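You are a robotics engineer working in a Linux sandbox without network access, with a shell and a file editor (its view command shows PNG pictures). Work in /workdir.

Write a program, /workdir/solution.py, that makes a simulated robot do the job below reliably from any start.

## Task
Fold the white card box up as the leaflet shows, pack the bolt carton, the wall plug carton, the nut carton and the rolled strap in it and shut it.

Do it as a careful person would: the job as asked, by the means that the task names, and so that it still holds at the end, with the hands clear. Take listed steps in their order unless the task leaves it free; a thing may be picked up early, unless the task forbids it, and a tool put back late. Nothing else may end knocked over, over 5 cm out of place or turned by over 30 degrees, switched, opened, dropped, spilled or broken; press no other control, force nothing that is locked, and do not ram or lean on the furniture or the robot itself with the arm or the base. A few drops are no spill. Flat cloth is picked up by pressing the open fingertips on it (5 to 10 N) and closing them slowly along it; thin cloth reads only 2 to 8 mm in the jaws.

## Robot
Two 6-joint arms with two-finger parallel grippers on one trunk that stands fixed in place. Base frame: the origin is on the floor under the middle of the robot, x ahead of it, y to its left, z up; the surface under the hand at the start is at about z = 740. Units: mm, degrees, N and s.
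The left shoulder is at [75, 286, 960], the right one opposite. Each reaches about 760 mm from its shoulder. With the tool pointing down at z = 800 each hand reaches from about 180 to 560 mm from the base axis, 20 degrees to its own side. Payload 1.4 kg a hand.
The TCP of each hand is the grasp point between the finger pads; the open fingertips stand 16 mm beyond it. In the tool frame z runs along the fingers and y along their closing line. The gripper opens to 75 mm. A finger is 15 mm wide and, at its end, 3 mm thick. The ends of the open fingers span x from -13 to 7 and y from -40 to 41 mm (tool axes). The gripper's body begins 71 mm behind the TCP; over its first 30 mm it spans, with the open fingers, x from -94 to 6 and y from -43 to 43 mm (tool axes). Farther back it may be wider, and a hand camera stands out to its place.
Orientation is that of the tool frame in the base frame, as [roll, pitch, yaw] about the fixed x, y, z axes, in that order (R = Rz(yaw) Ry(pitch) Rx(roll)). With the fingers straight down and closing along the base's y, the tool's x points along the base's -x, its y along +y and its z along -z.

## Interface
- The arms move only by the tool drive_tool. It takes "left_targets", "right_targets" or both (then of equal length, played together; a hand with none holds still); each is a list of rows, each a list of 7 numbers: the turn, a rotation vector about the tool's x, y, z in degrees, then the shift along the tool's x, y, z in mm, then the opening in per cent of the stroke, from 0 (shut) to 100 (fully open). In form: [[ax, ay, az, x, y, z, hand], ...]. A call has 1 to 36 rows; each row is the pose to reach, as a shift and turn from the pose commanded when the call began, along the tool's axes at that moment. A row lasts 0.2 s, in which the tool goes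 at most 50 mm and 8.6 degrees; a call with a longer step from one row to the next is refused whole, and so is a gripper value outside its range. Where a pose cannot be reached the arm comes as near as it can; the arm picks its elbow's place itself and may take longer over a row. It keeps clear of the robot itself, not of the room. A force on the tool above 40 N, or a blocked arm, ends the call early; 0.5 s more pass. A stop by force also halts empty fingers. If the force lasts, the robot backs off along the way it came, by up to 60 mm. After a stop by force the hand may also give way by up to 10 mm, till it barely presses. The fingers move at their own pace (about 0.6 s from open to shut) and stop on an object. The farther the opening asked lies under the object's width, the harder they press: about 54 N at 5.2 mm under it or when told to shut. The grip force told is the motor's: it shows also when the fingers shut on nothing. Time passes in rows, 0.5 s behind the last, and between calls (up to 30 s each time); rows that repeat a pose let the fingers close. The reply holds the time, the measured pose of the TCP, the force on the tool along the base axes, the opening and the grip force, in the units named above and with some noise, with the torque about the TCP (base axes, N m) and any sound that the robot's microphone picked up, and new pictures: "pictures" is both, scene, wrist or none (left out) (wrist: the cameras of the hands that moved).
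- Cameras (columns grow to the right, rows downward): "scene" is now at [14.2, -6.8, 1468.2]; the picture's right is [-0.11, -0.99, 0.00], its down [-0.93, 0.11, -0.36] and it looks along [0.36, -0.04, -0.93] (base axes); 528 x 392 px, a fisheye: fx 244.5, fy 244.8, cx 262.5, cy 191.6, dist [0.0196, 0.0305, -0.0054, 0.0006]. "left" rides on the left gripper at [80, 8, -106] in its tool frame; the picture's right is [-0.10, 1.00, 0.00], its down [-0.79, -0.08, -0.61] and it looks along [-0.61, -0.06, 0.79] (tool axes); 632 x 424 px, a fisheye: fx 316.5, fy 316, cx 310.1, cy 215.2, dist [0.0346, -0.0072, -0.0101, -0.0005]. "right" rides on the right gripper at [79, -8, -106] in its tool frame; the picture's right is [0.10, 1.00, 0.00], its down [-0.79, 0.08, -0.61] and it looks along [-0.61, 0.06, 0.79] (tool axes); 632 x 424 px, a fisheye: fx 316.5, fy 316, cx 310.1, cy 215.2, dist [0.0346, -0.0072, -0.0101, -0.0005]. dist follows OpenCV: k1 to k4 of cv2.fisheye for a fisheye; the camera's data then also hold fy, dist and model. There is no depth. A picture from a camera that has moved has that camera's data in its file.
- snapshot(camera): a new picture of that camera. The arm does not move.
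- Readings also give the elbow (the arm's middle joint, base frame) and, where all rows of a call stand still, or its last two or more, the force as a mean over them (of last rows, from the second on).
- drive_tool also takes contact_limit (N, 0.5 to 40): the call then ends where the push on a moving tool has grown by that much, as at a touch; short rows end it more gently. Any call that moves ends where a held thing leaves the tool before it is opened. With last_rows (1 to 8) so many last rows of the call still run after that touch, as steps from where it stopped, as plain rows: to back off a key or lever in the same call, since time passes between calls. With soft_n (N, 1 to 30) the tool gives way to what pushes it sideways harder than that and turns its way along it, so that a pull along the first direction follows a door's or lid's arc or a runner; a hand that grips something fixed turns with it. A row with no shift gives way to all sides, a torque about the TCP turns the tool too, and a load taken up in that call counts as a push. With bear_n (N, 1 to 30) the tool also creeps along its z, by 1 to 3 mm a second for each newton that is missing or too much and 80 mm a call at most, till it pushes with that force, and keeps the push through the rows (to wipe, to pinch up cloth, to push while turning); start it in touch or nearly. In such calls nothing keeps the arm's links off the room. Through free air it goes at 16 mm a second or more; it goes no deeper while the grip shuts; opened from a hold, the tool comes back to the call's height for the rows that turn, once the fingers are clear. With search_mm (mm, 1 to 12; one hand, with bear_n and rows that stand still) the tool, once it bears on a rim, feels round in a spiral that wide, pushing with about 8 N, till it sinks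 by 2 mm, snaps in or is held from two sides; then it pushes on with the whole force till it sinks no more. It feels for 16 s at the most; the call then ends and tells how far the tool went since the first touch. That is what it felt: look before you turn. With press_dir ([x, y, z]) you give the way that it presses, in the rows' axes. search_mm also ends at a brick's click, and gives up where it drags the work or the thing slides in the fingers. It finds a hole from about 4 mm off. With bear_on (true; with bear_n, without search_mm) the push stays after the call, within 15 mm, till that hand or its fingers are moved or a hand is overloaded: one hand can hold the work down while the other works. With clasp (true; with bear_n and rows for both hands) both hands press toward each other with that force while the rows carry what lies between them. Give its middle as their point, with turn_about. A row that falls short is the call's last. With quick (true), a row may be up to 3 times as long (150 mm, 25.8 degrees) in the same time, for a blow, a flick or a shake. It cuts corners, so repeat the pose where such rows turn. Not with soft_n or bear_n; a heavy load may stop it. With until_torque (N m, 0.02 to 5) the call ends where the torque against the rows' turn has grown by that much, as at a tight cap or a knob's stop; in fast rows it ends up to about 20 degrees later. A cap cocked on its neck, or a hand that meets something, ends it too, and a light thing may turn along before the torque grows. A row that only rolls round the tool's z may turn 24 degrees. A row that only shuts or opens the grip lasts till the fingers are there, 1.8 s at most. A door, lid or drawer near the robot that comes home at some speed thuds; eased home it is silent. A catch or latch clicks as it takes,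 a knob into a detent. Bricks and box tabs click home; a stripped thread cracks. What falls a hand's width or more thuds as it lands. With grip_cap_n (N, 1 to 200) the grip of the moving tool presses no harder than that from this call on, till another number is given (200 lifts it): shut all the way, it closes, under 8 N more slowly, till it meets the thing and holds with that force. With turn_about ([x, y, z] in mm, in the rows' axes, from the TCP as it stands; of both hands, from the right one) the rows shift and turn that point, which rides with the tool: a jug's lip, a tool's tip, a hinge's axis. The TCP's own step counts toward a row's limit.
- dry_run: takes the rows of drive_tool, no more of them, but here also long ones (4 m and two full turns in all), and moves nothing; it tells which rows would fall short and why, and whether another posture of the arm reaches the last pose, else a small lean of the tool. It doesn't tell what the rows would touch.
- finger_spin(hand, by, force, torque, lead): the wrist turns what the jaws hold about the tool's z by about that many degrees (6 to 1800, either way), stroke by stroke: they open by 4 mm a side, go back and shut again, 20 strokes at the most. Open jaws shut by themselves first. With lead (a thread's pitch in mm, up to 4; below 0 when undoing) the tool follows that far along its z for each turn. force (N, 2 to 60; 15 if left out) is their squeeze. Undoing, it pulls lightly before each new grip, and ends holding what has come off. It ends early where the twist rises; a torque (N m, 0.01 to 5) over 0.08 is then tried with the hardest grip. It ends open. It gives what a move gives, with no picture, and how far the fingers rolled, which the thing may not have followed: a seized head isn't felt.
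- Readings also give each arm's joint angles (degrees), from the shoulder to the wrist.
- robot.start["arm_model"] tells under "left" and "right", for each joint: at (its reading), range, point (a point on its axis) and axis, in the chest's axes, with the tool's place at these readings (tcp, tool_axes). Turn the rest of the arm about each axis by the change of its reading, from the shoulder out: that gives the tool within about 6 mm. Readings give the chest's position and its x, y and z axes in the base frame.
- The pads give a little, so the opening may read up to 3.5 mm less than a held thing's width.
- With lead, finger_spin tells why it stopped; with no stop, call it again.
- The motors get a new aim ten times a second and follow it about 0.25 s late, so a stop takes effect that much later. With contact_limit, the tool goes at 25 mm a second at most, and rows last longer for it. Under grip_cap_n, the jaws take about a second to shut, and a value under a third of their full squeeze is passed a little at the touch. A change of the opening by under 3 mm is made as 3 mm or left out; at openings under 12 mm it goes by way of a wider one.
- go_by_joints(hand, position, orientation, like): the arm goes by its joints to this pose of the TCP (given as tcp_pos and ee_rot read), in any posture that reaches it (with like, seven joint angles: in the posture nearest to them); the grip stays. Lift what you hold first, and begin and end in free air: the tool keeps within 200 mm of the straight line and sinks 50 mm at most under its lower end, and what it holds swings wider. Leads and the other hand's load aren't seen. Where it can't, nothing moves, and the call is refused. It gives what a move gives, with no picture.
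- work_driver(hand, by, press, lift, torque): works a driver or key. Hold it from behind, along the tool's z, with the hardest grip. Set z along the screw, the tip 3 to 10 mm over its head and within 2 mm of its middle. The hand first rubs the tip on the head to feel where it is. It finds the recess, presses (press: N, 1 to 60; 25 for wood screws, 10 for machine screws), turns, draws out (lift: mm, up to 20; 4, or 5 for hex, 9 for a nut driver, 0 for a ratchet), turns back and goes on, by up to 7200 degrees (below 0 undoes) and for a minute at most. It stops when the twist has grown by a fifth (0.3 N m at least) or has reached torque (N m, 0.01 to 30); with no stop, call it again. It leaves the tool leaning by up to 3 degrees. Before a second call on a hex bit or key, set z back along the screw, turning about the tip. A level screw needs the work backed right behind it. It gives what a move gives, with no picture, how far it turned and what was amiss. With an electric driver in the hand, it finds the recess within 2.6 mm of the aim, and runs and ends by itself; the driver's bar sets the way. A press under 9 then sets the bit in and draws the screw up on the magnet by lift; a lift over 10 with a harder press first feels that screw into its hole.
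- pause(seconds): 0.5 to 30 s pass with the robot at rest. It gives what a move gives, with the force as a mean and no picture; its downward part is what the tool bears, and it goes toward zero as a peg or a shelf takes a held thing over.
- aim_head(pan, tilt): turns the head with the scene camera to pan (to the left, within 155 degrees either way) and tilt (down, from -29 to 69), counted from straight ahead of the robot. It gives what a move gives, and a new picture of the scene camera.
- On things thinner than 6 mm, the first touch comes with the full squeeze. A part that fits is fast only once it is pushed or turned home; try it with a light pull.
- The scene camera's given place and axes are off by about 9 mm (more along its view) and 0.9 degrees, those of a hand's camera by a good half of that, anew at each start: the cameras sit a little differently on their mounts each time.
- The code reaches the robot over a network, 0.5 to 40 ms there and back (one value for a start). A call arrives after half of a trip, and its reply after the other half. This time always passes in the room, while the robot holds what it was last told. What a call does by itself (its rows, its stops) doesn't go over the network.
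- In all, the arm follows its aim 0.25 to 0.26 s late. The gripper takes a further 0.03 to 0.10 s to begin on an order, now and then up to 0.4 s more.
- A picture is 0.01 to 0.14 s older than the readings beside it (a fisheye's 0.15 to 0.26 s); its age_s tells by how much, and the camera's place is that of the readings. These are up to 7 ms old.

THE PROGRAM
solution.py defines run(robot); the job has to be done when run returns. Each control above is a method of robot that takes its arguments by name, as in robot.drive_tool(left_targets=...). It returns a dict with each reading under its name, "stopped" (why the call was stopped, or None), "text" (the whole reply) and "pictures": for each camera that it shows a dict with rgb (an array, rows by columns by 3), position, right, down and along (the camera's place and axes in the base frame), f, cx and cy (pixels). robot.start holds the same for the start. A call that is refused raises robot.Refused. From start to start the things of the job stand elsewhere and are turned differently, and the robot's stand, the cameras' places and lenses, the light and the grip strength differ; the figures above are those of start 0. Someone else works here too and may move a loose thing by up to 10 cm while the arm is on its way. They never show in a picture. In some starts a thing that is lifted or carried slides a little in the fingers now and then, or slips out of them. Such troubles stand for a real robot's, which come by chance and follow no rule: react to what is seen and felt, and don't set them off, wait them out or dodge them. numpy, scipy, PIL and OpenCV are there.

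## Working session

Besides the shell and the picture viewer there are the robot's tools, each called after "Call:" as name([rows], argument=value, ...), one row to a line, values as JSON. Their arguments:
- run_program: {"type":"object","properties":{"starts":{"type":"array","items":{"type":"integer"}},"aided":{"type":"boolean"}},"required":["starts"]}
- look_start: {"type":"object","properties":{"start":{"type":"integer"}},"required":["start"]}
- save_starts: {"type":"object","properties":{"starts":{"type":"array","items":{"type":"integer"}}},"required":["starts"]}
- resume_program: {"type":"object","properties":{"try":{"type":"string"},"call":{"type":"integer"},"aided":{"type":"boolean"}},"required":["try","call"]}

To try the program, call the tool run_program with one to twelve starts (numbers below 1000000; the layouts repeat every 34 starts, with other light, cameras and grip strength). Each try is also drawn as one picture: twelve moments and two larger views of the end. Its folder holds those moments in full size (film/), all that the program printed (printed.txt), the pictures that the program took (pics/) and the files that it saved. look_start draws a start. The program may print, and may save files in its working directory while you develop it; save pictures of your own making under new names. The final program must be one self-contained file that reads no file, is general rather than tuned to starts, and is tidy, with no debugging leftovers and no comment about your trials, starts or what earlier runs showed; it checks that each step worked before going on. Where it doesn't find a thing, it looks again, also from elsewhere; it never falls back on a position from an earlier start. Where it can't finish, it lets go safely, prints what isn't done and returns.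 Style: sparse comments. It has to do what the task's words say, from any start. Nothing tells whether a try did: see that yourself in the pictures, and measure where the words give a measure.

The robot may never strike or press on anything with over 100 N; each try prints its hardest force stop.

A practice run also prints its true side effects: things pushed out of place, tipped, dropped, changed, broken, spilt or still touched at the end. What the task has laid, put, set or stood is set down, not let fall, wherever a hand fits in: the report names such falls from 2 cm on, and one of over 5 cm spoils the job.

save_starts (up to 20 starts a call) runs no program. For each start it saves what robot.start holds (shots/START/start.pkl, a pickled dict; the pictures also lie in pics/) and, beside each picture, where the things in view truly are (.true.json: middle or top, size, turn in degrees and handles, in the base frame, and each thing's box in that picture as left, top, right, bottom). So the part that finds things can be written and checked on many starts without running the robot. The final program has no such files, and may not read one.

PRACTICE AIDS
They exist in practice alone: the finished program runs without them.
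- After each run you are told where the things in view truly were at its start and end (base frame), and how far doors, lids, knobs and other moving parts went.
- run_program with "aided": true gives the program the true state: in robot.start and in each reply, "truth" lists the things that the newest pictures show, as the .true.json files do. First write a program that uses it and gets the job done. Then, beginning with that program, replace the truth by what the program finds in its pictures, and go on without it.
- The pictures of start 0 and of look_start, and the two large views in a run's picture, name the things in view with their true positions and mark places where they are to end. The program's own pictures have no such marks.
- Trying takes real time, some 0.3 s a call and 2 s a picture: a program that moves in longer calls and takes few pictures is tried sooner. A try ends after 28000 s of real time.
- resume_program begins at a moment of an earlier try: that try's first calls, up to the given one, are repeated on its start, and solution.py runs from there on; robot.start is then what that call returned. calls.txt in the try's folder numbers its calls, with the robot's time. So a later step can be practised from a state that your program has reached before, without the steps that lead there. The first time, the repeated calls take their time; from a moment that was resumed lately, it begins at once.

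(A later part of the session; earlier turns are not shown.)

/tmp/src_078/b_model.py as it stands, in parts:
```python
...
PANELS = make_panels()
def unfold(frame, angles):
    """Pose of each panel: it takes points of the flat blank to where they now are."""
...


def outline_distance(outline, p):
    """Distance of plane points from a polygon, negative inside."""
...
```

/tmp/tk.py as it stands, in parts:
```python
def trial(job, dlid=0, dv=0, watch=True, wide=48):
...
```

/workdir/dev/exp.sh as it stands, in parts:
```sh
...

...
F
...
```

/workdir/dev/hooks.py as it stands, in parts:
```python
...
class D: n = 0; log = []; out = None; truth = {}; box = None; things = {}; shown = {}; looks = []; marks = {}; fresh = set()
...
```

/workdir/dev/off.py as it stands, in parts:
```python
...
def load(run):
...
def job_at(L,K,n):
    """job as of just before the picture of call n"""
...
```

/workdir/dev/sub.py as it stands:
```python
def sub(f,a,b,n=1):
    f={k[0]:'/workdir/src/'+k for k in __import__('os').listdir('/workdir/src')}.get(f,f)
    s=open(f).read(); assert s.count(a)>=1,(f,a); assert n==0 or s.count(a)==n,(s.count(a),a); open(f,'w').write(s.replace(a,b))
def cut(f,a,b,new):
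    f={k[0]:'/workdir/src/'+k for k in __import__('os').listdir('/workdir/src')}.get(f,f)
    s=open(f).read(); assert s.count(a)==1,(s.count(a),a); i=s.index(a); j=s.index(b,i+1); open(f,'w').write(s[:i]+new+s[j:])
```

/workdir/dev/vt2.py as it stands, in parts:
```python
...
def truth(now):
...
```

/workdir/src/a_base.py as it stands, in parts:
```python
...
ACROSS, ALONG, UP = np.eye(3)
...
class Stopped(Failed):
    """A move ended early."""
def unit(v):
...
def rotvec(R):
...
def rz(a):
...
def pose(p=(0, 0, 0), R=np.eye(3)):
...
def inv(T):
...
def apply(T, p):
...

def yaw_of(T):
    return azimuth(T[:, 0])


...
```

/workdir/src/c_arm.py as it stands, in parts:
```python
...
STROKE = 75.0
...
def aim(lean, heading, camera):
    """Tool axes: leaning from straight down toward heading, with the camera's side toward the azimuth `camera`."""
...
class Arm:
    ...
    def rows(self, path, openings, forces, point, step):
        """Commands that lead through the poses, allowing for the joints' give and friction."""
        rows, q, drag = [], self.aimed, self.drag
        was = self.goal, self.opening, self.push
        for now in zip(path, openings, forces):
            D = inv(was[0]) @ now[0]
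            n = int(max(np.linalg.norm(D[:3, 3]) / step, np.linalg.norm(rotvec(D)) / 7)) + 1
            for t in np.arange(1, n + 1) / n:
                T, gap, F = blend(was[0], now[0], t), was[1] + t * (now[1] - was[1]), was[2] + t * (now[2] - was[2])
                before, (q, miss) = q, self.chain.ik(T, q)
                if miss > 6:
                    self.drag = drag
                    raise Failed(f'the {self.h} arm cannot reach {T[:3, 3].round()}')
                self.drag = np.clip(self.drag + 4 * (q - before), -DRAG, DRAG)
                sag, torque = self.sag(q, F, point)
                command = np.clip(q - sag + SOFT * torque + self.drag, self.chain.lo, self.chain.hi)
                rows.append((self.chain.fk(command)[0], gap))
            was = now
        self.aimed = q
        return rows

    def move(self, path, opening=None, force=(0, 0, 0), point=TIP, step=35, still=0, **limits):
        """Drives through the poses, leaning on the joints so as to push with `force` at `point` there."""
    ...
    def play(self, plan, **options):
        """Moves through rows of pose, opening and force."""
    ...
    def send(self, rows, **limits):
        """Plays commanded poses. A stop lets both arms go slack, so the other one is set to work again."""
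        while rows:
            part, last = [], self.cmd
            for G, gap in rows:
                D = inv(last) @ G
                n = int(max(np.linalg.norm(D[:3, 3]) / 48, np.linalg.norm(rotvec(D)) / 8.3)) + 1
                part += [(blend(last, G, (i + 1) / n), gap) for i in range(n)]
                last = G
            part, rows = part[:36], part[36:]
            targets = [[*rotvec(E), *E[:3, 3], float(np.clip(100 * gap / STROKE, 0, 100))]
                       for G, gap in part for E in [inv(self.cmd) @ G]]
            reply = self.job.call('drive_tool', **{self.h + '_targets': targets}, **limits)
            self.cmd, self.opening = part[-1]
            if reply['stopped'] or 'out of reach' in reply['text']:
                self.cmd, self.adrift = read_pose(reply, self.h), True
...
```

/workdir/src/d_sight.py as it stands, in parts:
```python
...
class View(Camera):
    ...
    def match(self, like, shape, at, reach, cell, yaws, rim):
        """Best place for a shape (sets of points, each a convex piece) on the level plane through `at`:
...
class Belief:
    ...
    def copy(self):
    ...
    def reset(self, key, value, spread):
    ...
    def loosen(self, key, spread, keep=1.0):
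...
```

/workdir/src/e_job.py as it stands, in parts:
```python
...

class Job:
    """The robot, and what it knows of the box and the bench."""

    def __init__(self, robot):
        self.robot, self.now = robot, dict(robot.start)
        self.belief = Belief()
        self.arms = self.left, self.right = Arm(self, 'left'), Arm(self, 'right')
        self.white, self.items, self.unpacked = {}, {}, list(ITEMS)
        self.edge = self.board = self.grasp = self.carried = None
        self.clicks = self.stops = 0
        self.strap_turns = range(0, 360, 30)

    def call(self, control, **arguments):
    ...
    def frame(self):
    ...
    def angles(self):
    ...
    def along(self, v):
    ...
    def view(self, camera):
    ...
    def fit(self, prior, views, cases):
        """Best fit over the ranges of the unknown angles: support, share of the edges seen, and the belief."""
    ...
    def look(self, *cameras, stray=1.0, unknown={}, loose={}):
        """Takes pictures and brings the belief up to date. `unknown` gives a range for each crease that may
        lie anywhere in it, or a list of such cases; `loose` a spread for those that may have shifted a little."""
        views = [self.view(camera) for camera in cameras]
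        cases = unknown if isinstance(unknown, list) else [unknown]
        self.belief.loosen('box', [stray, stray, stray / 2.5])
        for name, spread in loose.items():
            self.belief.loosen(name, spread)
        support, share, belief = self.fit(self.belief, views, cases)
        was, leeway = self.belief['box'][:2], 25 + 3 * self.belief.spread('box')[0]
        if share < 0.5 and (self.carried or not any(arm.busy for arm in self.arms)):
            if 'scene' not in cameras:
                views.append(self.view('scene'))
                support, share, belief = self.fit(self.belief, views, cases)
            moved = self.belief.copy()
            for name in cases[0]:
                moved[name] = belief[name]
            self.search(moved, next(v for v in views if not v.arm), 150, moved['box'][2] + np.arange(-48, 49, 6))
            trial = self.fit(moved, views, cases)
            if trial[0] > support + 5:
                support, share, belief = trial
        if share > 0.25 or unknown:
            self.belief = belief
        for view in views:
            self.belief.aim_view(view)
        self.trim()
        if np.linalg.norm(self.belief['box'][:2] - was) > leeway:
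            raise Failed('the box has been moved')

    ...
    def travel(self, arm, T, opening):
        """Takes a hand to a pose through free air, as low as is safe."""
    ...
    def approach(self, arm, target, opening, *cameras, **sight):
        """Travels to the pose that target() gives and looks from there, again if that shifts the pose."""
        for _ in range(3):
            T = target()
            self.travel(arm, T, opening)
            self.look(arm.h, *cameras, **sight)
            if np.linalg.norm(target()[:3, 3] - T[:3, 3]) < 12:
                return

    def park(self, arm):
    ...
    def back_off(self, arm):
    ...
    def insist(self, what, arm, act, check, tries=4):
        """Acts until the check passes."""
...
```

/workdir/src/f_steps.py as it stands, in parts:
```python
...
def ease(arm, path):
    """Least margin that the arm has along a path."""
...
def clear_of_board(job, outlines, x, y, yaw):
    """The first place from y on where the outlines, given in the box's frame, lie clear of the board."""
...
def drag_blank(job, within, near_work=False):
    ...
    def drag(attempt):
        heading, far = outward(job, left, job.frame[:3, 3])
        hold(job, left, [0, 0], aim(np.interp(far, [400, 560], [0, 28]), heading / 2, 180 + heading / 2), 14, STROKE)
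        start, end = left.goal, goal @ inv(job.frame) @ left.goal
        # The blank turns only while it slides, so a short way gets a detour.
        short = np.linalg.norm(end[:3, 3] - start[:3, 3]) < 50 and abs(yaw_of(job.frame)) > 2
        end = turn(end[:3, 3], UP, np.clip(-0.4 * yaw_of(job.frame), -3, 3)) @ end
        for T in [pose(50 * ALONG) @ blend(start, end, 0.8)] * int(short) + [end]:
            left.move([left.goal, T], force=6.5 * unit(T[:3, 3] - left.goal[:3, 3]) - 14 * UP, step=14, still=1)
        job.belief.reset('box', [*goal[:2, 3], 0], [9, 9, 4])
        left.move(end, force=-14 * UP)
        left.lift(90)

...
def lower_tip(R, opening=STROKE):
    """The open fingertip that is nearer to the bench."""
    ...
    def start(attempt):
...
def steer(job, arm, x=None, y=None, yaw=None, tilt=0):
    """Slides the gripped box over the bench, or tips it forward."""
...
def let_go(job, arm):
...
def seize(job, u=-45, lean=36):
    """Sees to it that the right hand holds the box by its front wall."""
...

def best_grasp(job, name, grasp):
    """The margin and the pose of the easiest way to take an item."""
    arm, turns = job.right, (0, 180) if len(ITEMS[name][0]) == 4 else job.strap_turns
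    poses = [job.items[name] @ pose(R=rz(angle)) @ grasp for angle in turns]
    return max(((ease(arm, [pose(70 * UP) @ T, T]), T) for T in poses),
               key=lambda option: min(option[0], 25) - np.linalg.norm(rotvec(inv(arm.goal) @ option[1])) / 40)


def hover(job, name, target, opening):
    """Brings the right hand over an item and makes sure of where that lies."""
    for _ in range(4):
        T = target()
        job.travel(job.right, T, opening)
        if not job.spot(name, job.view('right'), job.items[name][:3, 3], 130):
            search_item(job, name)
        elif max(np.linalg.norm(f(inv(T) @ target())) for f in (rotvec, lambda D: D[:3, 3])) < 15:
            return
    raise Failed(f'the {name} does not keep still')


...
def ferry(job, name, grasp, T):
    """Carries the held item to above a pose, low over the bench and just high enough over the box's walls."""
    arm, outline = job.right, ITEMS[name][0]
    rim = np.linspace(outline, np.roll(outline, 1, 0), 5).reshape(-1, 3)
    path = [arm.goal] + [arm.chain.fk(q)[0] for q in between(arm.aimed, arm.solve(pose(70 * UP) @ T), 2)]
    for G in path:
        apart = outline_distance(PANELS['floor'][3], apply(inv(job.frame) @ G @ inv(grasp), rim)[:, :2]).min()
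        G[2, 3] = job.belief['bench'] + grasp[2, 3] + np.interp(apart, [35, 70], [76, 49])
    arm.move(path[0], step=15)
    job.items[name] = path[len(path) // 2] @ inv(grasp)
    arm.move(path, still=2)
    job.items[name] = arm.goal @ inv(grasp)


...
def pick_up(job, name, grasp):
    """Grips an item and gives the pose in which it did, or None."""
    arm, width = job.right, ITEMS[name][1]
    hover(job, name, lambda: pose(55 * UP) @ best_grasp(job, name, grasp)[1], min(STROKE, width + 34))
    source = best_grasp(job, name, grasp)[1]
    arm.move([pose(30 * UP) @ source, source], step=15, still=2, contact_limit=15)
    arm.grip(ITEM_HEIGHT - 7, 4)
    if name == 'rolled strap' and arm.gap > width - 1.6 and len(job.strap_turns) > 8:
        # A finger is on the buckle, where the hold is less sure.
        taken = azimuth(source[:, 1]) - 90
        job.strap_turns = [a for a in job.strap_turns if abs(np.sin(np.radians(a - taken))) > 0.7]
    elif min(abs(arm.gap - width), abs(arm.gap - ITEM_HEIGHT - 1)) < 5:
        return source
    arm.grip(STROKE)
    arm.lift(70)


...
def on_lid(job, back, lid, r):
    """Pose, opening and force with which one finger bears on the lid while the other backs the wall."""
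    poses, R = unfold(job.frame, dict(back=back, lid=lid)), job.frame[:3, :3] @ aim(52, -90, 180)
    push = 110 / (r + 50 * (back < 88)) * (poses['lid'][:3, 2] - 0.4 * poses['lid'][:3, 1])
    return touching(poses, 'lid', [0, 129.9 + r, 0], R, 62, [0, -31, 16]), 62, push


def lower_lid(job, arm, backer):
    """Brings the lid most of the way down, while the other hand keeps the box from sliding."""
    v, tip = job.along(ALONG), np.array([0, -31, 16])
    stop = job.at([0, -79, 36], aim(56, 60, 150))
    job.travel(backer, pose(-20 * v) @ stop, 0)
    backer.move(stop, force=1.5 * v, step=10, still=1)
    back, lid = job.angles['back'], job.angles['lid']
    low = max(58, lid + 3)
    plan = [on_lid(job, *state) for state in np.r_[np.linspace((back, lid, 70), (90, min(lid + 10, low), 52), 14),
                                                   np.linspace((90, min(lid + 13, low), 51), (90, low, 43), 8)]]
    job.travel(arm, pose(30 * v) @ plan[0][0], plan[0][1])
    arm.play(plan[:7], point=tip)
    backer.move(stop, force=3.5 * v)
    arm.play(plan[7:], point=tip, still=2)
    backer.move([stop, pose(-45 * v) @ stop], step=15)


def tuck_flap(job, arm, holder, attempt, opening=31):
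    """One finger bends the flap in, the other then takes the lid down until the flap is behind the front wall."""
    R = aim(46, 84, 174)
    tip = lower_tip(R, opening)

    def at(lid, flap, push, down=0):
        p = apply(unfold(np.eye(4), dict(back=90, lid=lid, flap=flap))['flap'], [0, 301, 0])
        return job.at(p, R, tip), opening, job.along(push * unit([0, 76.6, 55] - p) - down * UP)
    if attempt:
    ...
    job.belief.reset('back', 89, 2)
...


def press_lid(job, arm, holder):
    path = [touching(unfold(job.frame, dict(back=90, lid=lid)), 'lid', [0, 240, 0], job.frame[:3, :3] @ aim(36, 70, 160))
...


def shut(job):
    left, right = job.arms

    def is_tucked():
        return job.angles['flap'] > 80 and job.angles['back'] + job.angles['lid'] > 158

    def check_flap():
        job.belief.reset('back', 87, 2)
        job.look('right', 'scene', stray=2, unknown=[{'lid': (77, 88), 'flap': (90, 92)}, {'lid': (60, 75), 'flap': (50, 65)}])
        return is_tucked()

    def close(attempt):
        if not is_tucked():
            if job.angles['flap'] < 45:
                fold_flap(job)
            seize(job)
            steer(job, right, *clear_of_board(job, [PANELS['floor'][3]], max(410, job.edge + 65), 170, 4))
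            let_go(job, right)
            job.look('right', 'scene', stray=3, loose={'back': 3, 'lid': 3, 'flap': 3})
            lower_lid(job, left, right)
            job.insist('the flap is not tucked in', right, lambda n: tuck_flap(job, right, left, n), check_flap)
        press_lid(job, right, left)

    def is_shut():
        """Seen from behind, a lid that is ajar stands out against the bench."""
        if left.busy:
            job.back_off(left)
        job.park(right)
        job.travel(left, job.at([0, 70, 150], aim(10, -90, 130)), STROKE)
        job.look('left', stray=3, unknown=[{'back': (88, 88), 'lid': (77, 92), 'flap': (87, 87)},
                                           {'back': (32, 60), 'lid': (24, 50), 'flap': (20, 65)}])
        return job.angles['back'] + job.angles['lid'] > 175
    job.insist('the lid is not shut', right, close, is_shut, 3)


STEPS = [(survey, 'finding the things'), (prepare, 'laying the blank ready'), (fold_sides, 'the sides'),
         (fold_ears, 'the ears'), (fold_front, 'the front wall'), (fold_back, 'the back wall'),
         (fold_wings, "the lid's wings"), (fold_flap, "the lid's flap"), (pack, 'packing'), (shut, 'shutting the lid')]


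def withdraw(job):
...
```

```bash
cd /workdir && python3 - <<'E'
exec(open('/workdir/dev/sub.py').read())
cut('f','def best_grasp','def hover','''def best_grasp(job, name, grasp):
    """The margin and the pose of the best way to take an item: easy, not far round, and not by the strap's buckle."""
    def merit(margin, T):
        return min(margin, 25) - apart(job.right.goal, T)[1] / 40 - 15 * (abs(T[:3, 1] @ job.buckle) > 0.7)
    poses = [job.items[name] @ pose(R=rz(angle)) @ grasp for angle in range(0, 360, 30 if name == 'rolled strap' else 180)]
    return max(((ease(job.right, [pose(70 * UP) @ T, T]), T) for T in poses), key=lambda option: merit(*option))


''')
sub('f','''max(np.linalg.norm(f(inv(T) @ target())) for f in (rotvec, lambda D: D[:3, 3])) < 15''','max(apart(T, target())) < 15')
cut('f',"    if name == 'rolled strap' and arm.gap","    elif min(abs","""    if name == 'rolled strap' and arm.gap > width - 1.6 and not job.buckle.any():
        job.buckle = source[:3, 1]
""")
sub('e','''        self.strap_turns = range(0, 360, 30)
''','''        self.buckle = np.zeros(3)
''')
sub('a','''def yaw_of(T):''','''def apart(A, B):
    """Distance and angle between two poses."""
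    return np.linalg.norm(B[:3, 3] - A[:3, 3]), np.linalg.norm(rotvec(A[:3, :3].T @ B[:3, :3]))


def yaw_of(T):''')
sub('c','''            D = inv(was[0]) @ now[0]
            n = int(max(np.linalg.norm(D[:3, 3]) / step, np.linalg.norm(rotvec(D)) / 7)) + 1
''','''            n = int(np.divide(apart(was[0], now[0]), [step, 7]).max()) + 1
''')
sub('c','''                D = inv(last) @ G
                n = int(max(np.linalg.norm(D[:3, 3]) / 48, np.linalg.norm(rotvec(D)) / 8.3)) + 1
''','''                n = int(np.divide(apart(last, G), [48, 8.3]).max()) + 1
''')
sub('e',"np.linalg.norm(target()[:3, 3] - T[:3, 3]) < 12","apart(T, target())[0] < 12")
sub('f',"np.linalg.norm(end[:3, 3] - start[:3, 3]) < 50","apart(start, end)[0] < 50")
sub('f',"        apart = outline_distance(PANELS['floor'][3]","        clear = outline_distance(PANELS['floor'][3]")
sub('f',"np.interp(apart, [35, 70]","np.interp(clear, [35, 70]")
cut('f','def tuck_flap','def press_lid','''def tuck_flap(job, arm, holder, attempt):
    """One finger bends the flap in, the other then takes the lid down until the flap is behind the front wall."""
    R, wide, narrow = aim(46, 84, 174), 48, 31
    tip = lower_tip(R, narrow)

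    def at(lid, flap, opening, push, down=0):
        p = apply(unfold(np.eye(4), dict(back=90, lid=lid, flap=flap))['flap'], [0, 301, 0])
        return job.at(p, R, lower_tip(R, opening)), opening, job.along(push * unit([0, 76.6, 55] - p) - down * UP)
    if attempt:
        T, opening, push = on_lid(job, 90, 58, 43)
        holder.move(T, opening, push, holder.point, step=8)
    job.travel(arm, pose(job.along([0, -45, 10])) @ at(60, 57, wide, 0)[0], wide)
    job.belief.reset('back', 89, 2)
    job.belief.reset('lid', 59, 5)
    job.look(arm.h, 'scene', stray=3, loose={'flap': 3}, unknown={'lid': (58, 76), 'flap': (35, 62)} if attempt else {})
    lid, flap, push = job.angles['lid'], job.angles['flap'], 6 + attempt
    plan = [at(lid, angle, wide, force) for angle, force in ((flap, 0), (flap + 6, 3), (flap + 16, 4), (85, 5), (98, push))]
    plan += [at(max(lid, angle), 112, opening, push) for angle, opening in ((61, wide), (62, 40), (63, narrow))]
    plan += [at(max(lid, angle), 112, narrow, push, down) for angle, down in ((68, 1), (74, 2), (80, 3))]
    arm.move(plan[0][0] @ pose([0, 0, -20]))
    arm.play(plan, point=tip, still=2)
    if (arm.goal - arm.tool)[:3, 3] @ job.along(unit(ALONG - UP)) < 6:
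        holder.move(pose(-13 * UP) @ holder.goal, force=holder.push - 2 * UP, point=holder.point, still=1)
    arm.move([arm.goal, arm.goal @ pose([0, 0, -45])], point=tip, step=10, still=2)


''')
E
cat > /tmp/t2.py <<'E'
import glob,pickle,numpy as np,sys
exec(open('/workdir/dev/off.py').read())
for d in sorted(sum([glob.glob('/workdir/runs/'+p+'*') for p in sys.argv[1:]],[])):
    L,K=pickle.load(open(d+'/log.pkl','rb'))
    for k in K:
        if k['at'].startswith('tuck_flap'):
            ls=[l for l in L if k['n']<l['n']<=k['n']+5 and l['at'].startswith('tuck_flap')]
            l=ls[1]; F=inv(l['frame'])
            print(d[14:], (F[:3,:3]@(l['want']['right']-l['tool']['right'])[:3,3]).round(), end='; ')
E
python3 /tmp/t2.py 077 078 080
```

```text
077_start1 [ 5. -2.  0.]; 077_start10 [ 4. -1. -1.]; 077_start27 [ 5. -2.  0.]; 077_start8 [ 5. -0.  2.]; 078_start37 [ 4. -2. -0.]; 078_start43 [ 5. -2. -0.]; 078_start46 [ 4. -1.  1.]; 078_start54 [ 4. -1. -1.]; 078_start55 [ 3. -1.  1.]; 078_start58 [ 5. -2. -1.]; 078_start60 [ 5. -2.  1.]; 078_start64 [5. 2. 0.]; 080_start100 [ 4. -2.  0.]; 080_start100 [ 5. -8. -4.]; 080_start101 [5. 0. 1.]; 080_start68 [ 6. -1.  1.]; 080_start70 [ 7. 10.  3.]; 080_start70 [ 8. -6. -4.]; 080_start72 [ 6. -1.  1.]; 080_start73 [ 4. -2.  1.]; 080_start81 [ 5. -1.  0.]; 080_start84 [ 4. -2.  1.]; 
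```

```bash
cd /workdir && python3 - <<'E'
exec(open('/workdir/dev/sub.py').read())
sub('f','''    if (arm.goal - arm.tool)[:3, 3] @ job.along(unit(ALONG - UP)) < 6:
''','''    lag = (arm.goal - arm.tool)[:3, 3]
    if max(lag @ job.along(ALONG), -lag[2]) < 6:
''')
cut('f','def shut(job)','STEPS =','''def shut(job):
    left, right = job.arms
    down = {'back': (88, 88), 'lid': (77, 92), 'flap': (87, 87)}
    sprung = {'back': (32, 62), 'lid': (24, 60), 'flap': (30, 60)}

    def is_tucked():
        return job.angles['flap'] > 72 and job.angles['back'] + job.angles['lid'] > 158

    def check_flap():
        job.belief.reset('back', 87, 2)
        job.look('right', 'scene', stray=2, unknown=[{'lid': (77, 88), 'flap': (90, 92)}, {'lid': (60, 86), 'flap': (46, 60)}])
        return is_tucked()

    def close(attempt):
        if not is_tucked():
            seize(job)
            steer(job, right, *clear_of_board(job, [PANELS['floor'][3]], max(410, job.edge + 65), 170, 4))
            let_go(job, right)
            job.look('right', 'scene', stray=3, loose={'back': 3, 'lid': 3, 'flap': 3}, unknown=sprung if job.angles['back'] > 40 else {})
            lower_lid(job, left, right)
            job.insist('the flap is not tucked in', right, lambda n: tuck_flap(job, right, left, n), check_flap)
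        press_lid(job, right, left)

    def is_shut():
        if left.busy:
            job.back_off(left)
        job.park(right)
        job.look('scene', stray=3, unknown=[down, sprung])
        if is_tucked():
            # Seen from behind, a lid that is ajar stands out against the bench.
            job.travel(left, job.at([0, 70, 150], aim(10, -90, 130)), STROKE)
            job.look('left', stray=3, unknown=down)
        else:
            job.park(left)
        return is_tucked() and job.angles['back'] + job.angles['lid'] > 175
    if job.angles['back'] < 45 or not is_shut():
        job.insist('the lid is not shut', right, close, is_shut, 3)


''')
E
cat > /tmp/t3.py <<'E'
import glob,pickle,numpy as np,sys,io
exec(open('/workdir/dev/off.py').read())
D.out=io.StringIO()
for d in sorted(sum([glob.glob('/workdir/runs/'+p+'*') for p in sys.argv[1:]],[])):
    L,K=pickle.load(open(d+'/log.pkl','rb'))
    for k in K:
        if k['at'].startswith('check_flap'):
            job,_=job_at(L,K,k['n']); D.log=[];D.looks=[]
            views=[job.view(c) for c in ('right','scene')]; job.belief.loosen('box',[2,2,.8]); o=[]
            for case in [{'lid': (77, 88), 'flap': (90, 92)}, {'lid': (60, 86), 'flap': (46, 60)}]:
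                s,sh,b=job.fit(job.belief,views,[case]); o.append('%.0f (%.0f %.0f %.0f)'%(s,b['back'],b['lid'],b['flap']))
            print(d[14:],*o,'true',[round(D.truth[n]) for n in('back','lid','flap')])
E
python3 /tmp/t3.py 077 078 080
```

```text
080_start100 19 (89 79 93) 17 (88 75 76) true [87, 88, 91]
080_start100 21 (88 76 94) 18 (89 75 78) true [88, 94, 86]
080_start101 23 (90 74 95) 23 (89 75 84) true [87, 83, 93]
080_start68 18 (87 88 90) 20 (89 75 83) true [87, 83, 93]
080_start70 14 (90 88 90) 14 (90 86 60) true [87, 86, 49]
080_start70 -4 (90 88 92) 0 (90 86 46) true [91, 86, 31]
080_start72 22 (90 74 98) 18 (90 75 85) true [87, 83, 93]
080_start73 24 (88 77 92) 18 (90 73 39) true [87, 83, 93]
080_start81 21 (90 74 94) 17 (91 73 85) true [87, 83, 93]
080_start84 24 (91 74 93) 22 (90 74 83) true [87, 84, 93]
```

```bash
cd /workdir && cat > /tmp/x.py <<'E'
def exp(job):
    job.buckle = np.zeros(3)
    press_lid(job, job.right, job.left)
    shut(job)
E
sh dev/exp.sh 080_start70 391 /tmp/x.py
```

```text
resume 080_start70 391
```

Call:
resume_program(try="080_start70", call=391, aided=true)

```text
start 70: the program ran to its end; ended at 973 s after 59 calls; force stops 0; side effects: fittings box lid is still touched; strap coil was dropped, not set down; picture: runs/084_start70/film.png
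truly, at the start (base frame, mm): white card box middle [378.0, 232.0, 741.0], turned 1.0 degrees; bolt carton middle [556.0, -107.0, 763.0], turned -96.0 degrees; white card box inside top [378.0, 233.0, 743.0], turned 1.0 degrees; wall plug carton middle [481.0, -119.0, 763.0], turned -96.0 degrees; nut carton middle [415.0, -61.0, 763.0], turned -96.0 degrees; rolled strap middle [346.0, -128.0, 763.0], turned -96.0 degrees; wax tin middle [370.0, -265.0, 761.0], turned -90.0 degrees; fittings board middle [451.0, -95.0, 746.0], turned -96.0 degrees; white card box left front ear middle [251.0, 127.0, 741.0], turned to -0.0 degrees (shut 90.0, open 0.0); white card box front wall middle [379.0, 128.0, 741.0], turned to -0.0 degrees (shut 90.0, open 0.0); white card box wall top middle [380.0, 99.0, 741.0], turned to -0.0 degrees (shut 90.0, open 0.0); wax pad middle [330.0, -338.0, 750.0], turned -90.0 degrees; white card box left side middle [250.0, 230.0, 741.0], turned to -0.0 degrees (shut 90.0, open 0.0); white card box inner wall middle [380.0, 69.0, 741.0], turned to -0.0 degrees (shut 90.0, open 0.0); white card box left back ear middle [248.0, 332.0, 741.0], turned to 0.0 degrees (shut 90.0, open 0.0); wax tin lid middle [370.0, -410.0, 746.0], turned -90.0 degrees
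truly, at the end (base frame, mm): white card box middle [431.0, 170.0, 741.0], turned 2.0 degrees; bolt carton middle [473.0, -140.0, 763.0], turned -98.0 degrees; white card box inside top [431.0, 172.0, 743.0], turned 2.0 degrees; wall plug carton middle [435.0, -130.0, 763.0], turned -98.0 degrees; nut carton middle [410.0, -64.0, 763.0], turned -115.0 degrees; rolled strap middle [509.0, 19.0, 751.0], turned 173.0 degrees; white card box lid middle [430.0, 221.0, 849.0], turned to 55.8 degrees (shut 90.0, open 0.0); white card box back wall middle [429.0, 255.0, 767.0], turned to 71.0 degrees (shut 90.0, open 0.0); white card box left back ear middle [356.0, 242.0, 768.0], turned to 88.2 degrees (shut 90.0, open 0.0); white card box left lid wing middle [332.0, 200.0, 840.0], turned to 85.3 degrees (shut 90.0, open 0.0); white card box lid flap middle [431.0, 159.0, 918.0], turned to 21.7 degrees (shut 90.0, open 0.0); white card box left side middle [329.0, 167.0, 768.0], turned to 89.1 degrees (shut 90.0, open 0.0); white card box right side middle [533.0, 173.0, 768.0], turned to 89.1 degrees (shut 90.0, open 0.0); white card box wall top middle [433.0, 96.0, 795.0], turned to 84.5 degrees (shut 90.0, open 0.0); white card box inner wall middle [433.0, 100.0, 769.0], turned to 94.7 degrees (shut 90.0, open 0.0); white card box front wall middle [433.0, 93.0, 768.0], turned to 89.5 degrees (shut 90.0, open 0.0)
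truly, parts that move: white card box left front ear turns from 90 (shut) to 0 (open) degrees: -0 at the start, -0 to 90.4 on the way, 89.6 at the end; white card box front wall turns from 90 (shut) to 0 (open) degrees: -0 at the start, -0 to 90.5 on the way, 89.5 at the end; white card box wall top turns from 90 (shut) to 0 (open) degrees: -0 at the start, -0 to 85.9 on the way, 84.5 at the end; white card box left side turns from 90 (shut) to 0 (open) degrees: -0 at the start, -0 to 89.1 on the way, 89.1 at the end; white card box inner wall turns from 90 (shut) to 0 (open) degrees: -0 at the start, -0 to 95.2 on the way, 94.7 at the end; white card box left back ear turns from 90 (shut) to 0 (open) degrees: 0 at the start, 0 to 94.5 on the way, 88.2 at the end; white card box back wall turns from 90 (shut) to 0 (open) degrees: 90.5 at the start, 49.3 to 90.7 on the way, 71 at the end; white card box lid flap turns from 90 (shut) to 0 (open) degrees: 56.8 at the start, -9.9 to 56.8 on the way, 21.7 at the end
FAILED Failed('the box has been moved')
```

```bash
cd /workdir && cut -c1-190 runs/084_start70/notes.txt | head -40
```

```text
[398] is_shut<shut<exp s q 23 0.65 [436 171   5   0] err [-12.9  16.    2.1   0. ] wall=90 top=88(86) inner=92 back=63(53)* lid=42(53)* flap=51(47) ns=89(89) nfe=87 nbe=88(88) nw=83(85) fs=9
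[403] approach<take_wall<seize rs q 41 0.37 [438 171   5   0] err [-11.   16.4   2.3   0. ] back=60(52)* lid=44(53)* flap=53(47)*
[410] close<shut<exp rs q 45 0.42 [411 165   4   0] err [-11.8  14.    2.2   0. ] back=51 lid=51(53) flap=46(47)
[420] tuck_flap<close<shut rs q -6 -0.10 [411 165   4   0] err [-11.8  26.    0.2   0. ] back=89(90) lid=59(47)*
[426] check_flap<close<shut rs q 18 0.47 [410 155   6   0] err [-12.9  18.1   1.9  -0. ] lid=69(71) flap=67(3)* nbe=88(94) nw=83(87)
[430] tuck_flap<close<shut rs q 29 0.51 [410 148   5   0] err [-11.2  16.1   2.4   0. ] lid=66(66) flap=10(10) nbe=88(94)* nw=83(87)
[435] check_flap<close<shut rs q 18 0.75 [413 141   5   0] err [-7.6 10.1  1.8  0. ] back=85(91) lid=86(86) flap=46(10)* nbe=88(94) nw=83(88)
[439] tuck_flap<close<shut rs q 34 0.75 [411 137   5   0] err [-10.9  18.6   1.8   0. ] back=93(91) lid=79(81) flap=61(10)* nbe=88(93) nw=83(88)
[444] check_flap<close<shut rs q 18 0.55 [414 133   5   0] err [-7.9 16.   2.   0. ] back=90(91) lid=88(84) flap=92(10)* nbe=88(93) nw=83(88)
[450] is_shut<shut<exp s q 19 0.63 [418 186   4   0] err [-13.   15.8   1.7   0. ] back=72(71) lid=55(56) flap=21(22)
[450] FAILED Traceback (most recent call last):
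  File "solution.py", line 2055, in run
    try: exp(job)
         ~~~^^^^^
  File "solution.py", line 2049, in exp
    shut(job)
    ~~~~^^^^^
  File "solution.py", line 1911, in shut
    job.insist('the lid is not shut', right, close, is_shut, 3)
    ~~~~~~~~~~^^^^^^^^^^^^^^^^^^^^^^^^^^^^^^^^^^^^^^^^^^^^^^^^^
  File "solution.py", line 1069, in insist
    if check():
       ~~~~~^^
  File "solution.py", line 1902, in is_shut
    job.look('scene', stray=3, unknown=[down, sprung])
    ~~~~~~~~^^^^^^^^^^^^^^^^^^^^^^^^^^^^^^^^^^^^^^^^^^
  File "solution.py", line 1992, in dev_look
    try: _look(job, *cams, **k)
         ~~~~~^^^^^^^^^^^^^^^^^
  File "solution.py", line 982, in look
    raise Failed('the box has been moved')
<run_path>.Failed: the box has been moved
```

```bash
cd /workdir && python3 dev/lg.py 084_start70 409 421 lr back,lid,flap | cut -c1-200; python3 dev/pv.py 084_start70 409 410 419 420
```

```text
409 snaps view<close<shut right flap=47 lid=53
410 snaps view<close<shut scene flap=47 lid=53
411 drive travel<lower_lid<close l: at[-105 365 165] err[-2 -1 1] F[-0 -1 0] gap 35.7 r: at[-3 -100 32] err[-3 -1 -4] F[1 0 1] gap 0.0
412 drive lower_lid<close<shut l: at[-105 365 165] err[-2 -1 1] F[-1 -1 -0] gap 35.7 r: at[-0 -77 38] err[-0 2 2] F[-2 -0 1] gap 0.0
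413 drive travel<lower_lid<close l: at[-1 147 87] err[-1 0 -1] F[-2 -1 1] gap 62.3 r: at[1 -76 39] err[1 2 3] F[-1 -1 1] gap 0.0
414 drive lower_lid<close<shut l: at[-3 84 82] err[-3 2 3] F[3 5 2] gap 62.3 r: at[2 -80 35] err[2 -1 -1] F[-0 -3 1] gap 0.0
415 drive lower_lid<close<shut l: at[-3 83 82] err[-3 1 2] F[1 5 2] gap 62.3 r: at[1 -80 33] err[1 -1 -3] F[-2 -5 1] gap 0.0
416 drive lower_lid<close<shut l: at[-4 45 82] err[-4 -14 26] F[-1 1 16] gap 61.2 r: at[6 -90 23] err[6 -10 -12] F[1 -7 1] gap 0.0
417 drive lower_lid<close<shut l: at[-4 45 82] err[-4 -14 26] F[-1 0 16] gap 61.2 r: at[-0 -125 36] err[-0 -1 -0] F[1 1 -2] gap 0.0
418 drive travel<tuck_flap<close l: at[-4 45 82] err[-4 -13 27] F[-0 2 16] gap 61.2 r: at[3 -101 145] err[1 -0 3] F[-0 1 -2] gap 48.3
419 snaps view<tuck_flap<close right lid=47 flap=43 back=90
420 snaps view<tuck_flap<close scene lid=47 flap=43 back=90
421 drive tuck_flap<close<shut l: at[-4 45 83] err[-4 -13 27] F[0 0 17] gap 61.2 r: at[-0 -68 158] err[-0 3 4] F[-2 -1 -1] gap 48.3
```

View /workdir/pics/m.png

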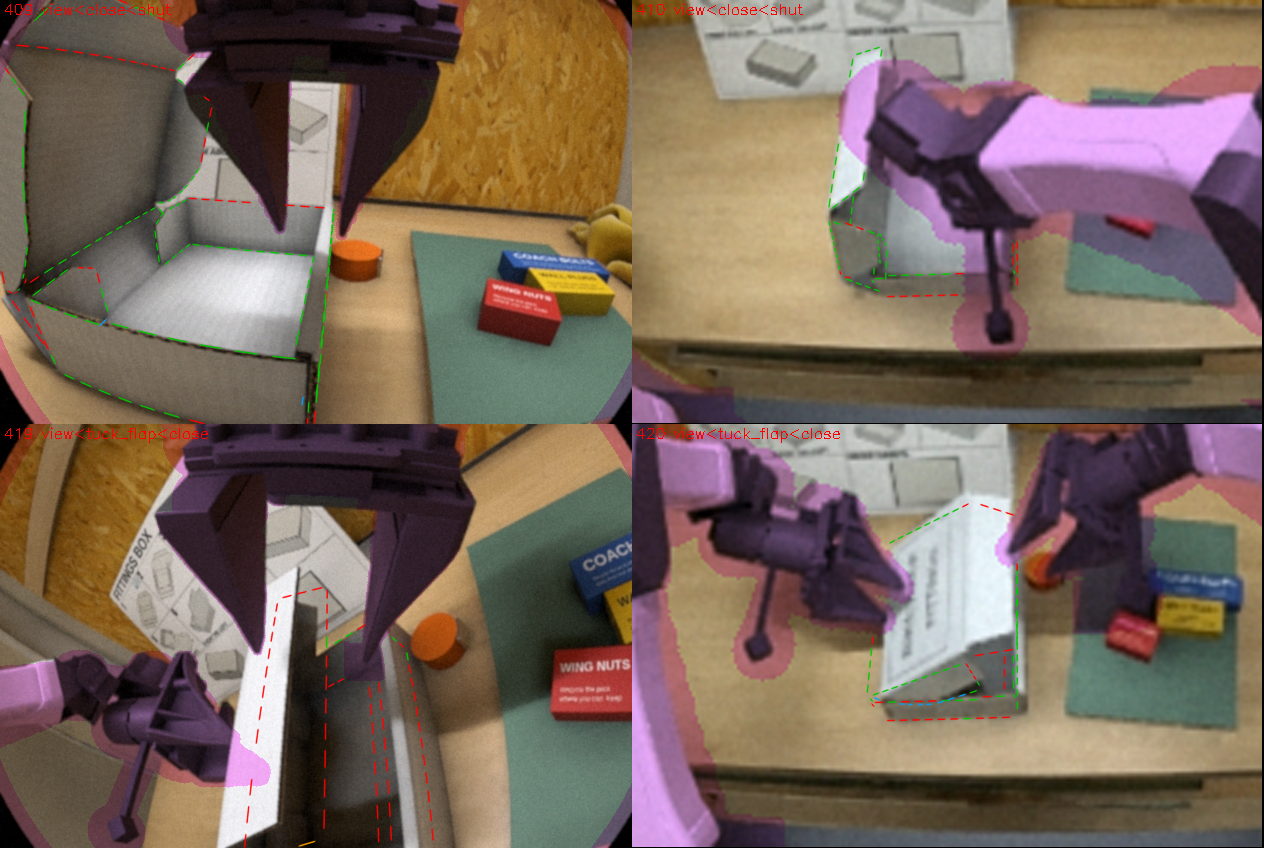

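```bash
cd /workdir && python3 - <<'E'
exec(open('/workdir/dev/sub.py').read())
sub('f','''    poses, R = unfold(job.frame, dict(back=back, lid=lid)), job.frame[:3, :3] @ aim(52, -90, 180)
''','''    poses, R = unfold(job.frame, dict(back=back, lid=lid)), job.frame[:3, :3] @ aim(52, -90, 180)
    r = min(r, 36.5 / np.sin(np.radians(max(lid, 1))))
''')
sub('f','''    backer.move([stop, pose(-45 * v) @ stop], step=15)
''','''    backer.move([stop, pose(-45 * v) @ stop], step=15)
    if apart(arm.tool, arm.goal)[0] > 16:
        raise Stopped('the lid does not come down')
''')
E
cat > /tmp/t4.py <<'E'
import glob,re,sys,collections,numpy as np
S=collections.defaultdict(list)
for f in sum([glob.glob('/workdir/runs/'+p+'*/notes.txt') for p in sys.argv[1:]],[]):
    for l in open(f):
        m=re.match(r'\[(\d+)\] (\S+) (\w+) q (\S+) (\S+)',l)
        if m: S[m[2]].append(float(m[5]))
for k,v in S.items(): print(k,len(v),np.percentile(v,[0,5,25,50]).round(2))
E
python3 /tmp/t4.py 078 080
python3 - <<'E'
import glob,pickle,numpy as np
exec(open('/workdir/src/a_base.py').read())
for d in sorted(glob.glob('/workdir/runs/078*')+glob.glob('/workdir/runs/080*')):
    L,K=pickle.load(open(d+'/log.pkl','rb')); l=[l for l in L if l['at'].startswith('lower_lid')][-1]
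    print(round(apart(l['tool']['left'],l['want']['left'])[0]),end=' ')
E
```

```text
calibrate<prepare 196 [0.68 0.79 0.87 0.9 ]
approach<hold<drag 42 [0.78 0.81 0.86 0.87]
check<drag_blank<prepare 36 [0.86 0.86 0.87 0.88]
prepare 16 [0.79 0.8  0.82 0.84]
approach<hold<fold_sides 70 [0.54 0.72 0.86 0.92]
approach<catch<lift_side 34 [0.56 0.6  0.7  0.76]
check<fold_sides 70 [0.45 0.56 0.69 0.76]
check<drag_blank<fold_sides 6 [0.8  0.82 0.86 0.88]
approach<hold<fold_ears 16 [0.56 0.63 0.77 0.8 ]
approach<fold_ear<fold_ears 64 [0.49 0.59 0.65 0.72]
check<fold_ears 64 [0.65 0.68 0.74 0.78]
approach<hold<pin_floor 32 [0.63 0.68 0.71 0.74]
approach<catch<lift_front 21 [0.63 0.65 0.69 0.71]
started<fold_front 37 [0.5  0.53 0.63 0.69]
approach<lock_tabs<roll 16 [0.37 0.39 0.48 0.56]
locked<fold_front 16 [0.52 0.58 0.62 0.66]
approach<take_wall<fold_back 16 [0.51 0.52 0.54 0.64]
fold_back 8 [0.53 0.55 0.65 0.68]
check<fold_back 16 [0.58 0.62 0.66 0.69]
fold_wings 16 [0.59 0.59 0.66 0.67]
approach<fold_wing<fold_wings 32 [0.55 0.59 0.67 0.72]
check<fold_wings 32 [0.51 0.55 0.62 0.67]
fold_flap 16 [0.54 0.64 0.7  0.78]
approach<bend_flap<fold_flap 16 [0.41 0.44 0.49 0.54]
check<fold_flap 16 [0.64 0.65 0.67 0.7 ]
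pack 18 [0.57 0.61 0.66 0.7 ]
carry<pack 64 [0.5  0.53 0.6  0.63]
approach<take_wall<close 9 [0.39 0.44 0.58 0.61]
close<shut 17 [0.38 0.48 0.56 0.62]
tuck_flap<close<shut 18 [0.29 0.43 0.52 0.57]
tucked<close<shut 8 [0.4  0.41 0.46 0.49]
is_shut<shut 18 [0.44 0.52 0.71 0.82]
approach<take_wall<hand_over 8 [0.53 0.54 0.55 0.56]
hand_over<fold_back 8 [0.62 0.63 0.66 0.68]
approach<take_wall<seize 28 [-0.29 -0.29 -0.26  0.59]
check_flap<close<shut 10 [-0.07  0.12  0.41  0.5 ]
3 2 3 4 3 4 4 6 4 3 3 29 3 3 2 3 
```

```bash
cd /workdir && python3 - <<'E'
exec(open('/workdir/dev/sub.py').read())
cut('f','def tuck_flap','def press_lid','''def tuck_flap(job, arm, holder, push):
    """One finger bends the flap in, the other then takes the lid down until the flap is behind the front wall."""
    R, wide, narrow = aim(46, 84, 174), 48, 31
    tip = lower_tip(R, narrow)

    def at(lid, flap, opening, push=0, down=0):
        p = apply(unfold(np.eye(4), dict(back=90, lid=lid, flap=flap))['flap'], [0, 301, 0])
        return job.at(p, R, lower_tip(R, opening)), opening, job.along(push * unit([0, 76.6, 55] - p) - down * UP)
    job.travel(arm, pose(job.along([0, -45, 10])) @ at(60, 57, wide)[0], wide)
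    job.look(arm.h, 'scene', stray=3, loose={'back': 2, 'lid': 5, 'flap': 3})
    lid, flap = job.angles['lid'], job.angles['flap']
    plan = [at(lid, flap + more, wide, force) for more, force in ((0, 0), (6, 3), (16, 4))]
    plan += [at(lid, angle, wide, push) for angle in np.linspace(flap + 28, 98, 3)]
    plan += [at(max(lid, angle), 112, opening, push) for angle, opening in ((61, wide), (62, 40), (63, narrow))]
    plan += [at(max(lid, angle), 112, narrow, push, down) for angle, down in ((68, 1), (74, 2), (80, 3))]
    arm.move(plan[0][0] @ pose([0, 0, -20]))
    arm.play(plan, point=tip, still=2)
    lag = (arm.goal - arm.tool)[:3, 3]
    caught = max(lag @ job.along(ALONG), -lag[2]) > 6
    if not caught:
        holder.move(pose(-13 * UP) @ holder.goal, force=holder.push - 2 * UP, point=holder.point, still=1)
    arm.move([arm.goal, arm.goal @ pose([0, 0, -75])], point=tip, step=12, still=2)
    if caught:
        raise Stopped('the flap is caught')
    job.belief.reset('back', 87, 2)
    job.look(arm.h, 'scene', stray=3, unknown=[{'lid': (77, 88), 'flap': (90, 92)}, {'lid': (66, 86), 'flap': (30, 55)}])


''')
sub('f','''    if apart(arm.tool, arm.goal)[0] > 16:
''','''    job.belief.reset('back', 89, 0.5)
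    job.belief.reset('lid', low + 1, 0.5)
    if apart(arm.tool, arm.goal)[0] > 16:
''')
cut('f','    def check_flap','    def close','')
sub('f','''            job.insist('the flap is not tucked in', right, lambda n: tuck_flap(job, right, left, n), check_flap)
        press_lid(job, right, left)
''','''            tuck_flap(job, right, left, 6 + attempt)
        if is_tucked():
            press_lid(job, right, left)
''')
sub('f',"'flap': (30, 60)}","'flap': (15, 59)}")
sub('f',"close, is_shut, 3)","close, is_shut)")
sub('e','''        if share < 0.5 and (self.carried''','''        if share < 0.35:
            wider = self.belief.copy()
            for name, spread in {'box': [8, 8, 2], **dict.fromkeys(loose, 8)}.items():
                wider.loosen(name, spread)
            support, share, belief = better((support, share, belief), self.fit(wider, views, cases))
        if share < 0.5 and (self.carried''')
sub('e','''            trial = self.fit(moved, views, cases)
            if trial[0] > support + 5:
                support, share, belief = trial
''','''            support, share, belief = better((support, share, belief), self.fit(moved, views, cases))
''')
sub('e','''class Job:''','''def better(fit, bolder):
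    return bolder if bolder[0] > fit[0] + 5 else fit


class Job:''')
E
sh dev/exp.sh 080_start70 391 /tmp/x.py
```

```text
resume 080_start70 391
```

Call:
resume_program(try="080_start70", call=391, aided=true)

```text
start 70: the program ran to its end; ended at 1043 s after 67 calls; force stops 0; side effects: strap coil was dropped, not set down; rolled strap was let fall 9 cm into its place; picture: runs/085_start70/film.png
truly, at the start (base frame, mm): white card box middle [378.0, 232.0, 741.0], turned 1.0 degrees; bolt carton middle [556.0, -107.0, 763.0], turned -96.0 degrees; white card box inside top [378.0, 233.0, 743.0], turned 1.0 degrees; wall plug carton middle [481.0, -119.0, 763.0], turned -96.0 degrees; nut carton middle [415.0, -61.0, 763.0], turned -96.0 degrees; rolled strap middle [346.0, -128.0, 763.0], turned -96.0 degrees; wax tin middle [370.0, -265.0, 761.0], turned -90.0 degrees; fittings board middle [451.0, -95.0, 746.0], turned -96.0 degrees; white card box left front ear middle [251.0, 127.0, 741.0], turned to -0.0 degrees (shut 90.0, open 0.0); white card box front wall middle [379.0, 128.0, 741.0], turned to -0.0 degrees (shut 90.0, open 0.0); white card box wall top middle [380.0, 99.0, 741.0], turned to -0.0 degrees (shut 90.0, open 0.0); wax pad middle [330.0, -338.0, 750.0], turned -90.0 degrees; white card box left side middle [250.0, 230.0, 741.0], turned to -0.0 degrees (shut 90.0, open 0.0); white card box inner wall middle [380.0, 69.0, 741.0], turned to -0.0 degrees (shut 90.0, open 0.0); white card box left back ear middle [248.0, 332.0, 741.0], turned to 0.0 degrees (shut 90.0, open 0.0); wax tin lid middle [370.0, -410.0, 746.0], turned -90.0 degrees
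truly, at the end (base frame, mm): bolt carton middle [473.0, -140.0, 763.0], turned -98.0 degrees; wall plug carton middle [435.0, -130.0, 763.0], turned -98.0 degrees; nut carton middle [410.0, -64.0, 763.0], turned -115.0 degrees; rolled strap middle [508.0, 39.0, 751.0], turned 172.0 degrees; white card box lid middle [426.0, 159.0, 793.0], turned to 93.6 degrees (shut 90.0, open 0.0); white card box back wall middle [425.0, 229.0, 768.0], turned to 87.7 degrees (shut 90.0, open 0.0); white card box left lid wing middle [329.0, 153.0, 772.0], turned to 88.0 degrees (shut 90.0, open 0.0); white card box wall top middle [428.0, 78.0, 795.0], turned to 83.1 degrees (shut 90.0, open 0.0); white card box right side middle [528.0, 154.0, 768.0], turned to 89.5 degrees (shut 90.0, open 0.0); white card box left side middle [325.0, 149.0, 768.0], turned to 89.5 degrees (shut 90.0, open 0.0); white card box lid flap middle [428.0, 86.0, 769.0], turned to 86.2 degrees (shut 90.0, open 0.0); white card box inner wall middle [428.0, 82.0, 769.0], turned to 96.1 degrees (shut 90.0, open 0.0); white card box front wall middle [428.0, 75.0, 768.0], turned to 89.5 degrees (shut 90.0, open 0.0); wax tin lid middle [370.0, -410.0, 746.0], turned -90.0 degrees; fittings box leaflet middle [681.0, 295.0, 883.0], turned -89.0 degrees; wax pad middle [330.0, -338.0, 750.0], turned -90.0 degrees
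truly, parts that move: white card box left front ear turns from 90 (shut) to 0 (open) degrees: -0 at the start, -0 to 90.3 on the way, 89.6 at the end; white card box front wall turns from 90 (shut) to 0 (open) degrees: -0 at the start, -0 to 90.5 on the way, 89.5 at the end; white card box wall top turns from 90 (shut) to 0 (open) degrees: -0 at the start, -0 to 85.7 on the way, 83.1 at the end; white card box left side turns from 90 (shut) to 0 (open) degrees: -0 at the start, -0 to 89.5 on the way, 89.5 at the end; white card box inner wall turns from 90 (shut) to 0 (open) degrees: -0 at the start, -0 to 96.6 on the way, 96.1 at the end; white card box left back ear turns from 90 (shut) to 0 (open) degrees: 0 at the start, 0 to 90.5 on the way, 89.7 at the end; white card box back wall turns from 90 (shut) to 0 (open) degrees: 87.1 at the start, 48.3 to 90.5 on the way, 87.7 at the end; white card box lid flap turns from 90 (shut) to 0 (open) degrees: 51.5 at the start, 23.5 to 99.3 on the way, 86.2 at the end
```

```bash
cd /workdir && cut -c1-190 runs/085_start70/notes.txt | head -20
```

```text
[398] is_shut<shut<exp s q 23 0.66 [435 171   5   0] err [-12.8  16.1   1.9  -0. ] wall=90(90) top=88(86) inner=92 back=64(53)* lid=40(54)* flap=54(48)* ns=89(89) nfe=87 nbe=88(88) nw=83(85)
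[403] approach<take_wall<seize rs q 40 0.36 [437 172   5   0] err [-11.3  17.1   2.1   0. ] back=61 lid=43(54)* flap=56(48)*
[410] close<shut<exp rs q 46 0.45 [412 167   4   0] err [-12.1  15.2   2.    0. ] lid=33(52)* flap=16(48)*
[423] is_shut<shut<exp s q 21 0.59 [411 153   4   0] err [-12.2  16.2   1.4   0. ] lid=51(55) flap=49(48)
[427] approach<take_wall<seize rs q 16 0.15 [411 153   4   0] err [-12.2  16.2   1.4   0. ] back=61(52)*
[434] close<shut<exp rs q 45 0.43 [415 166   5   0] err [-11.3  16.2   2.4   0. ] top=88(83) inner=92(96) back=53 lid=46(51)
[444] tuck_flap<close<shut rs q 24 0.42 [415 166   5   0] err [-11.3  14.8   1.9   0. ] top=88(83) inner=92(96) back=88(86) lid=64(66) nw=82(87)
[450] tuck_flap<close<shut rs q 24 0.43 [414 168   4   0] err [-12.2  15.2   3.2   0. ] top=88(83) inner=92(96) lid=74(83)* flap=98(93) nw=83(88)
[456] is_shut<shut<exp s q 16 0.57 [416 168   4   0] err [-9.9 15.8  2.6  0. ] top=88(83) inner=92(96) lid=77(94)* flap=87(86) nw=83(88)
[458] is_shut<shut<exp l q 21 0.56 [417 165   4   0] err [-8.8 12.9  2.5  0. ] top=88(83) inner=92(96) lid=91(94) nw=83(88)
```

```bash
cd /workdir && python3 - <<'E'
exec(open('/workdir/dev/sub.py').read())
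sub('f','''        else:
            job.park(left)
        return is_tucked()''','''        else:
            job.travel(left, job.at([-140, 70, 160], aim(18, 0, 180)), STROKE)
            job.look('left', 'scene', stray=3, unknown=[down, sprung])
            job.park(left)
        return is_tucked()''')
sub('f',", unknown=sprung if job.angles['back'] > 40 else {})",")")
E
sh dev/exp.sh 080_start70 391 /tmp/x.py
```

```text
resume 080_start70 391
```

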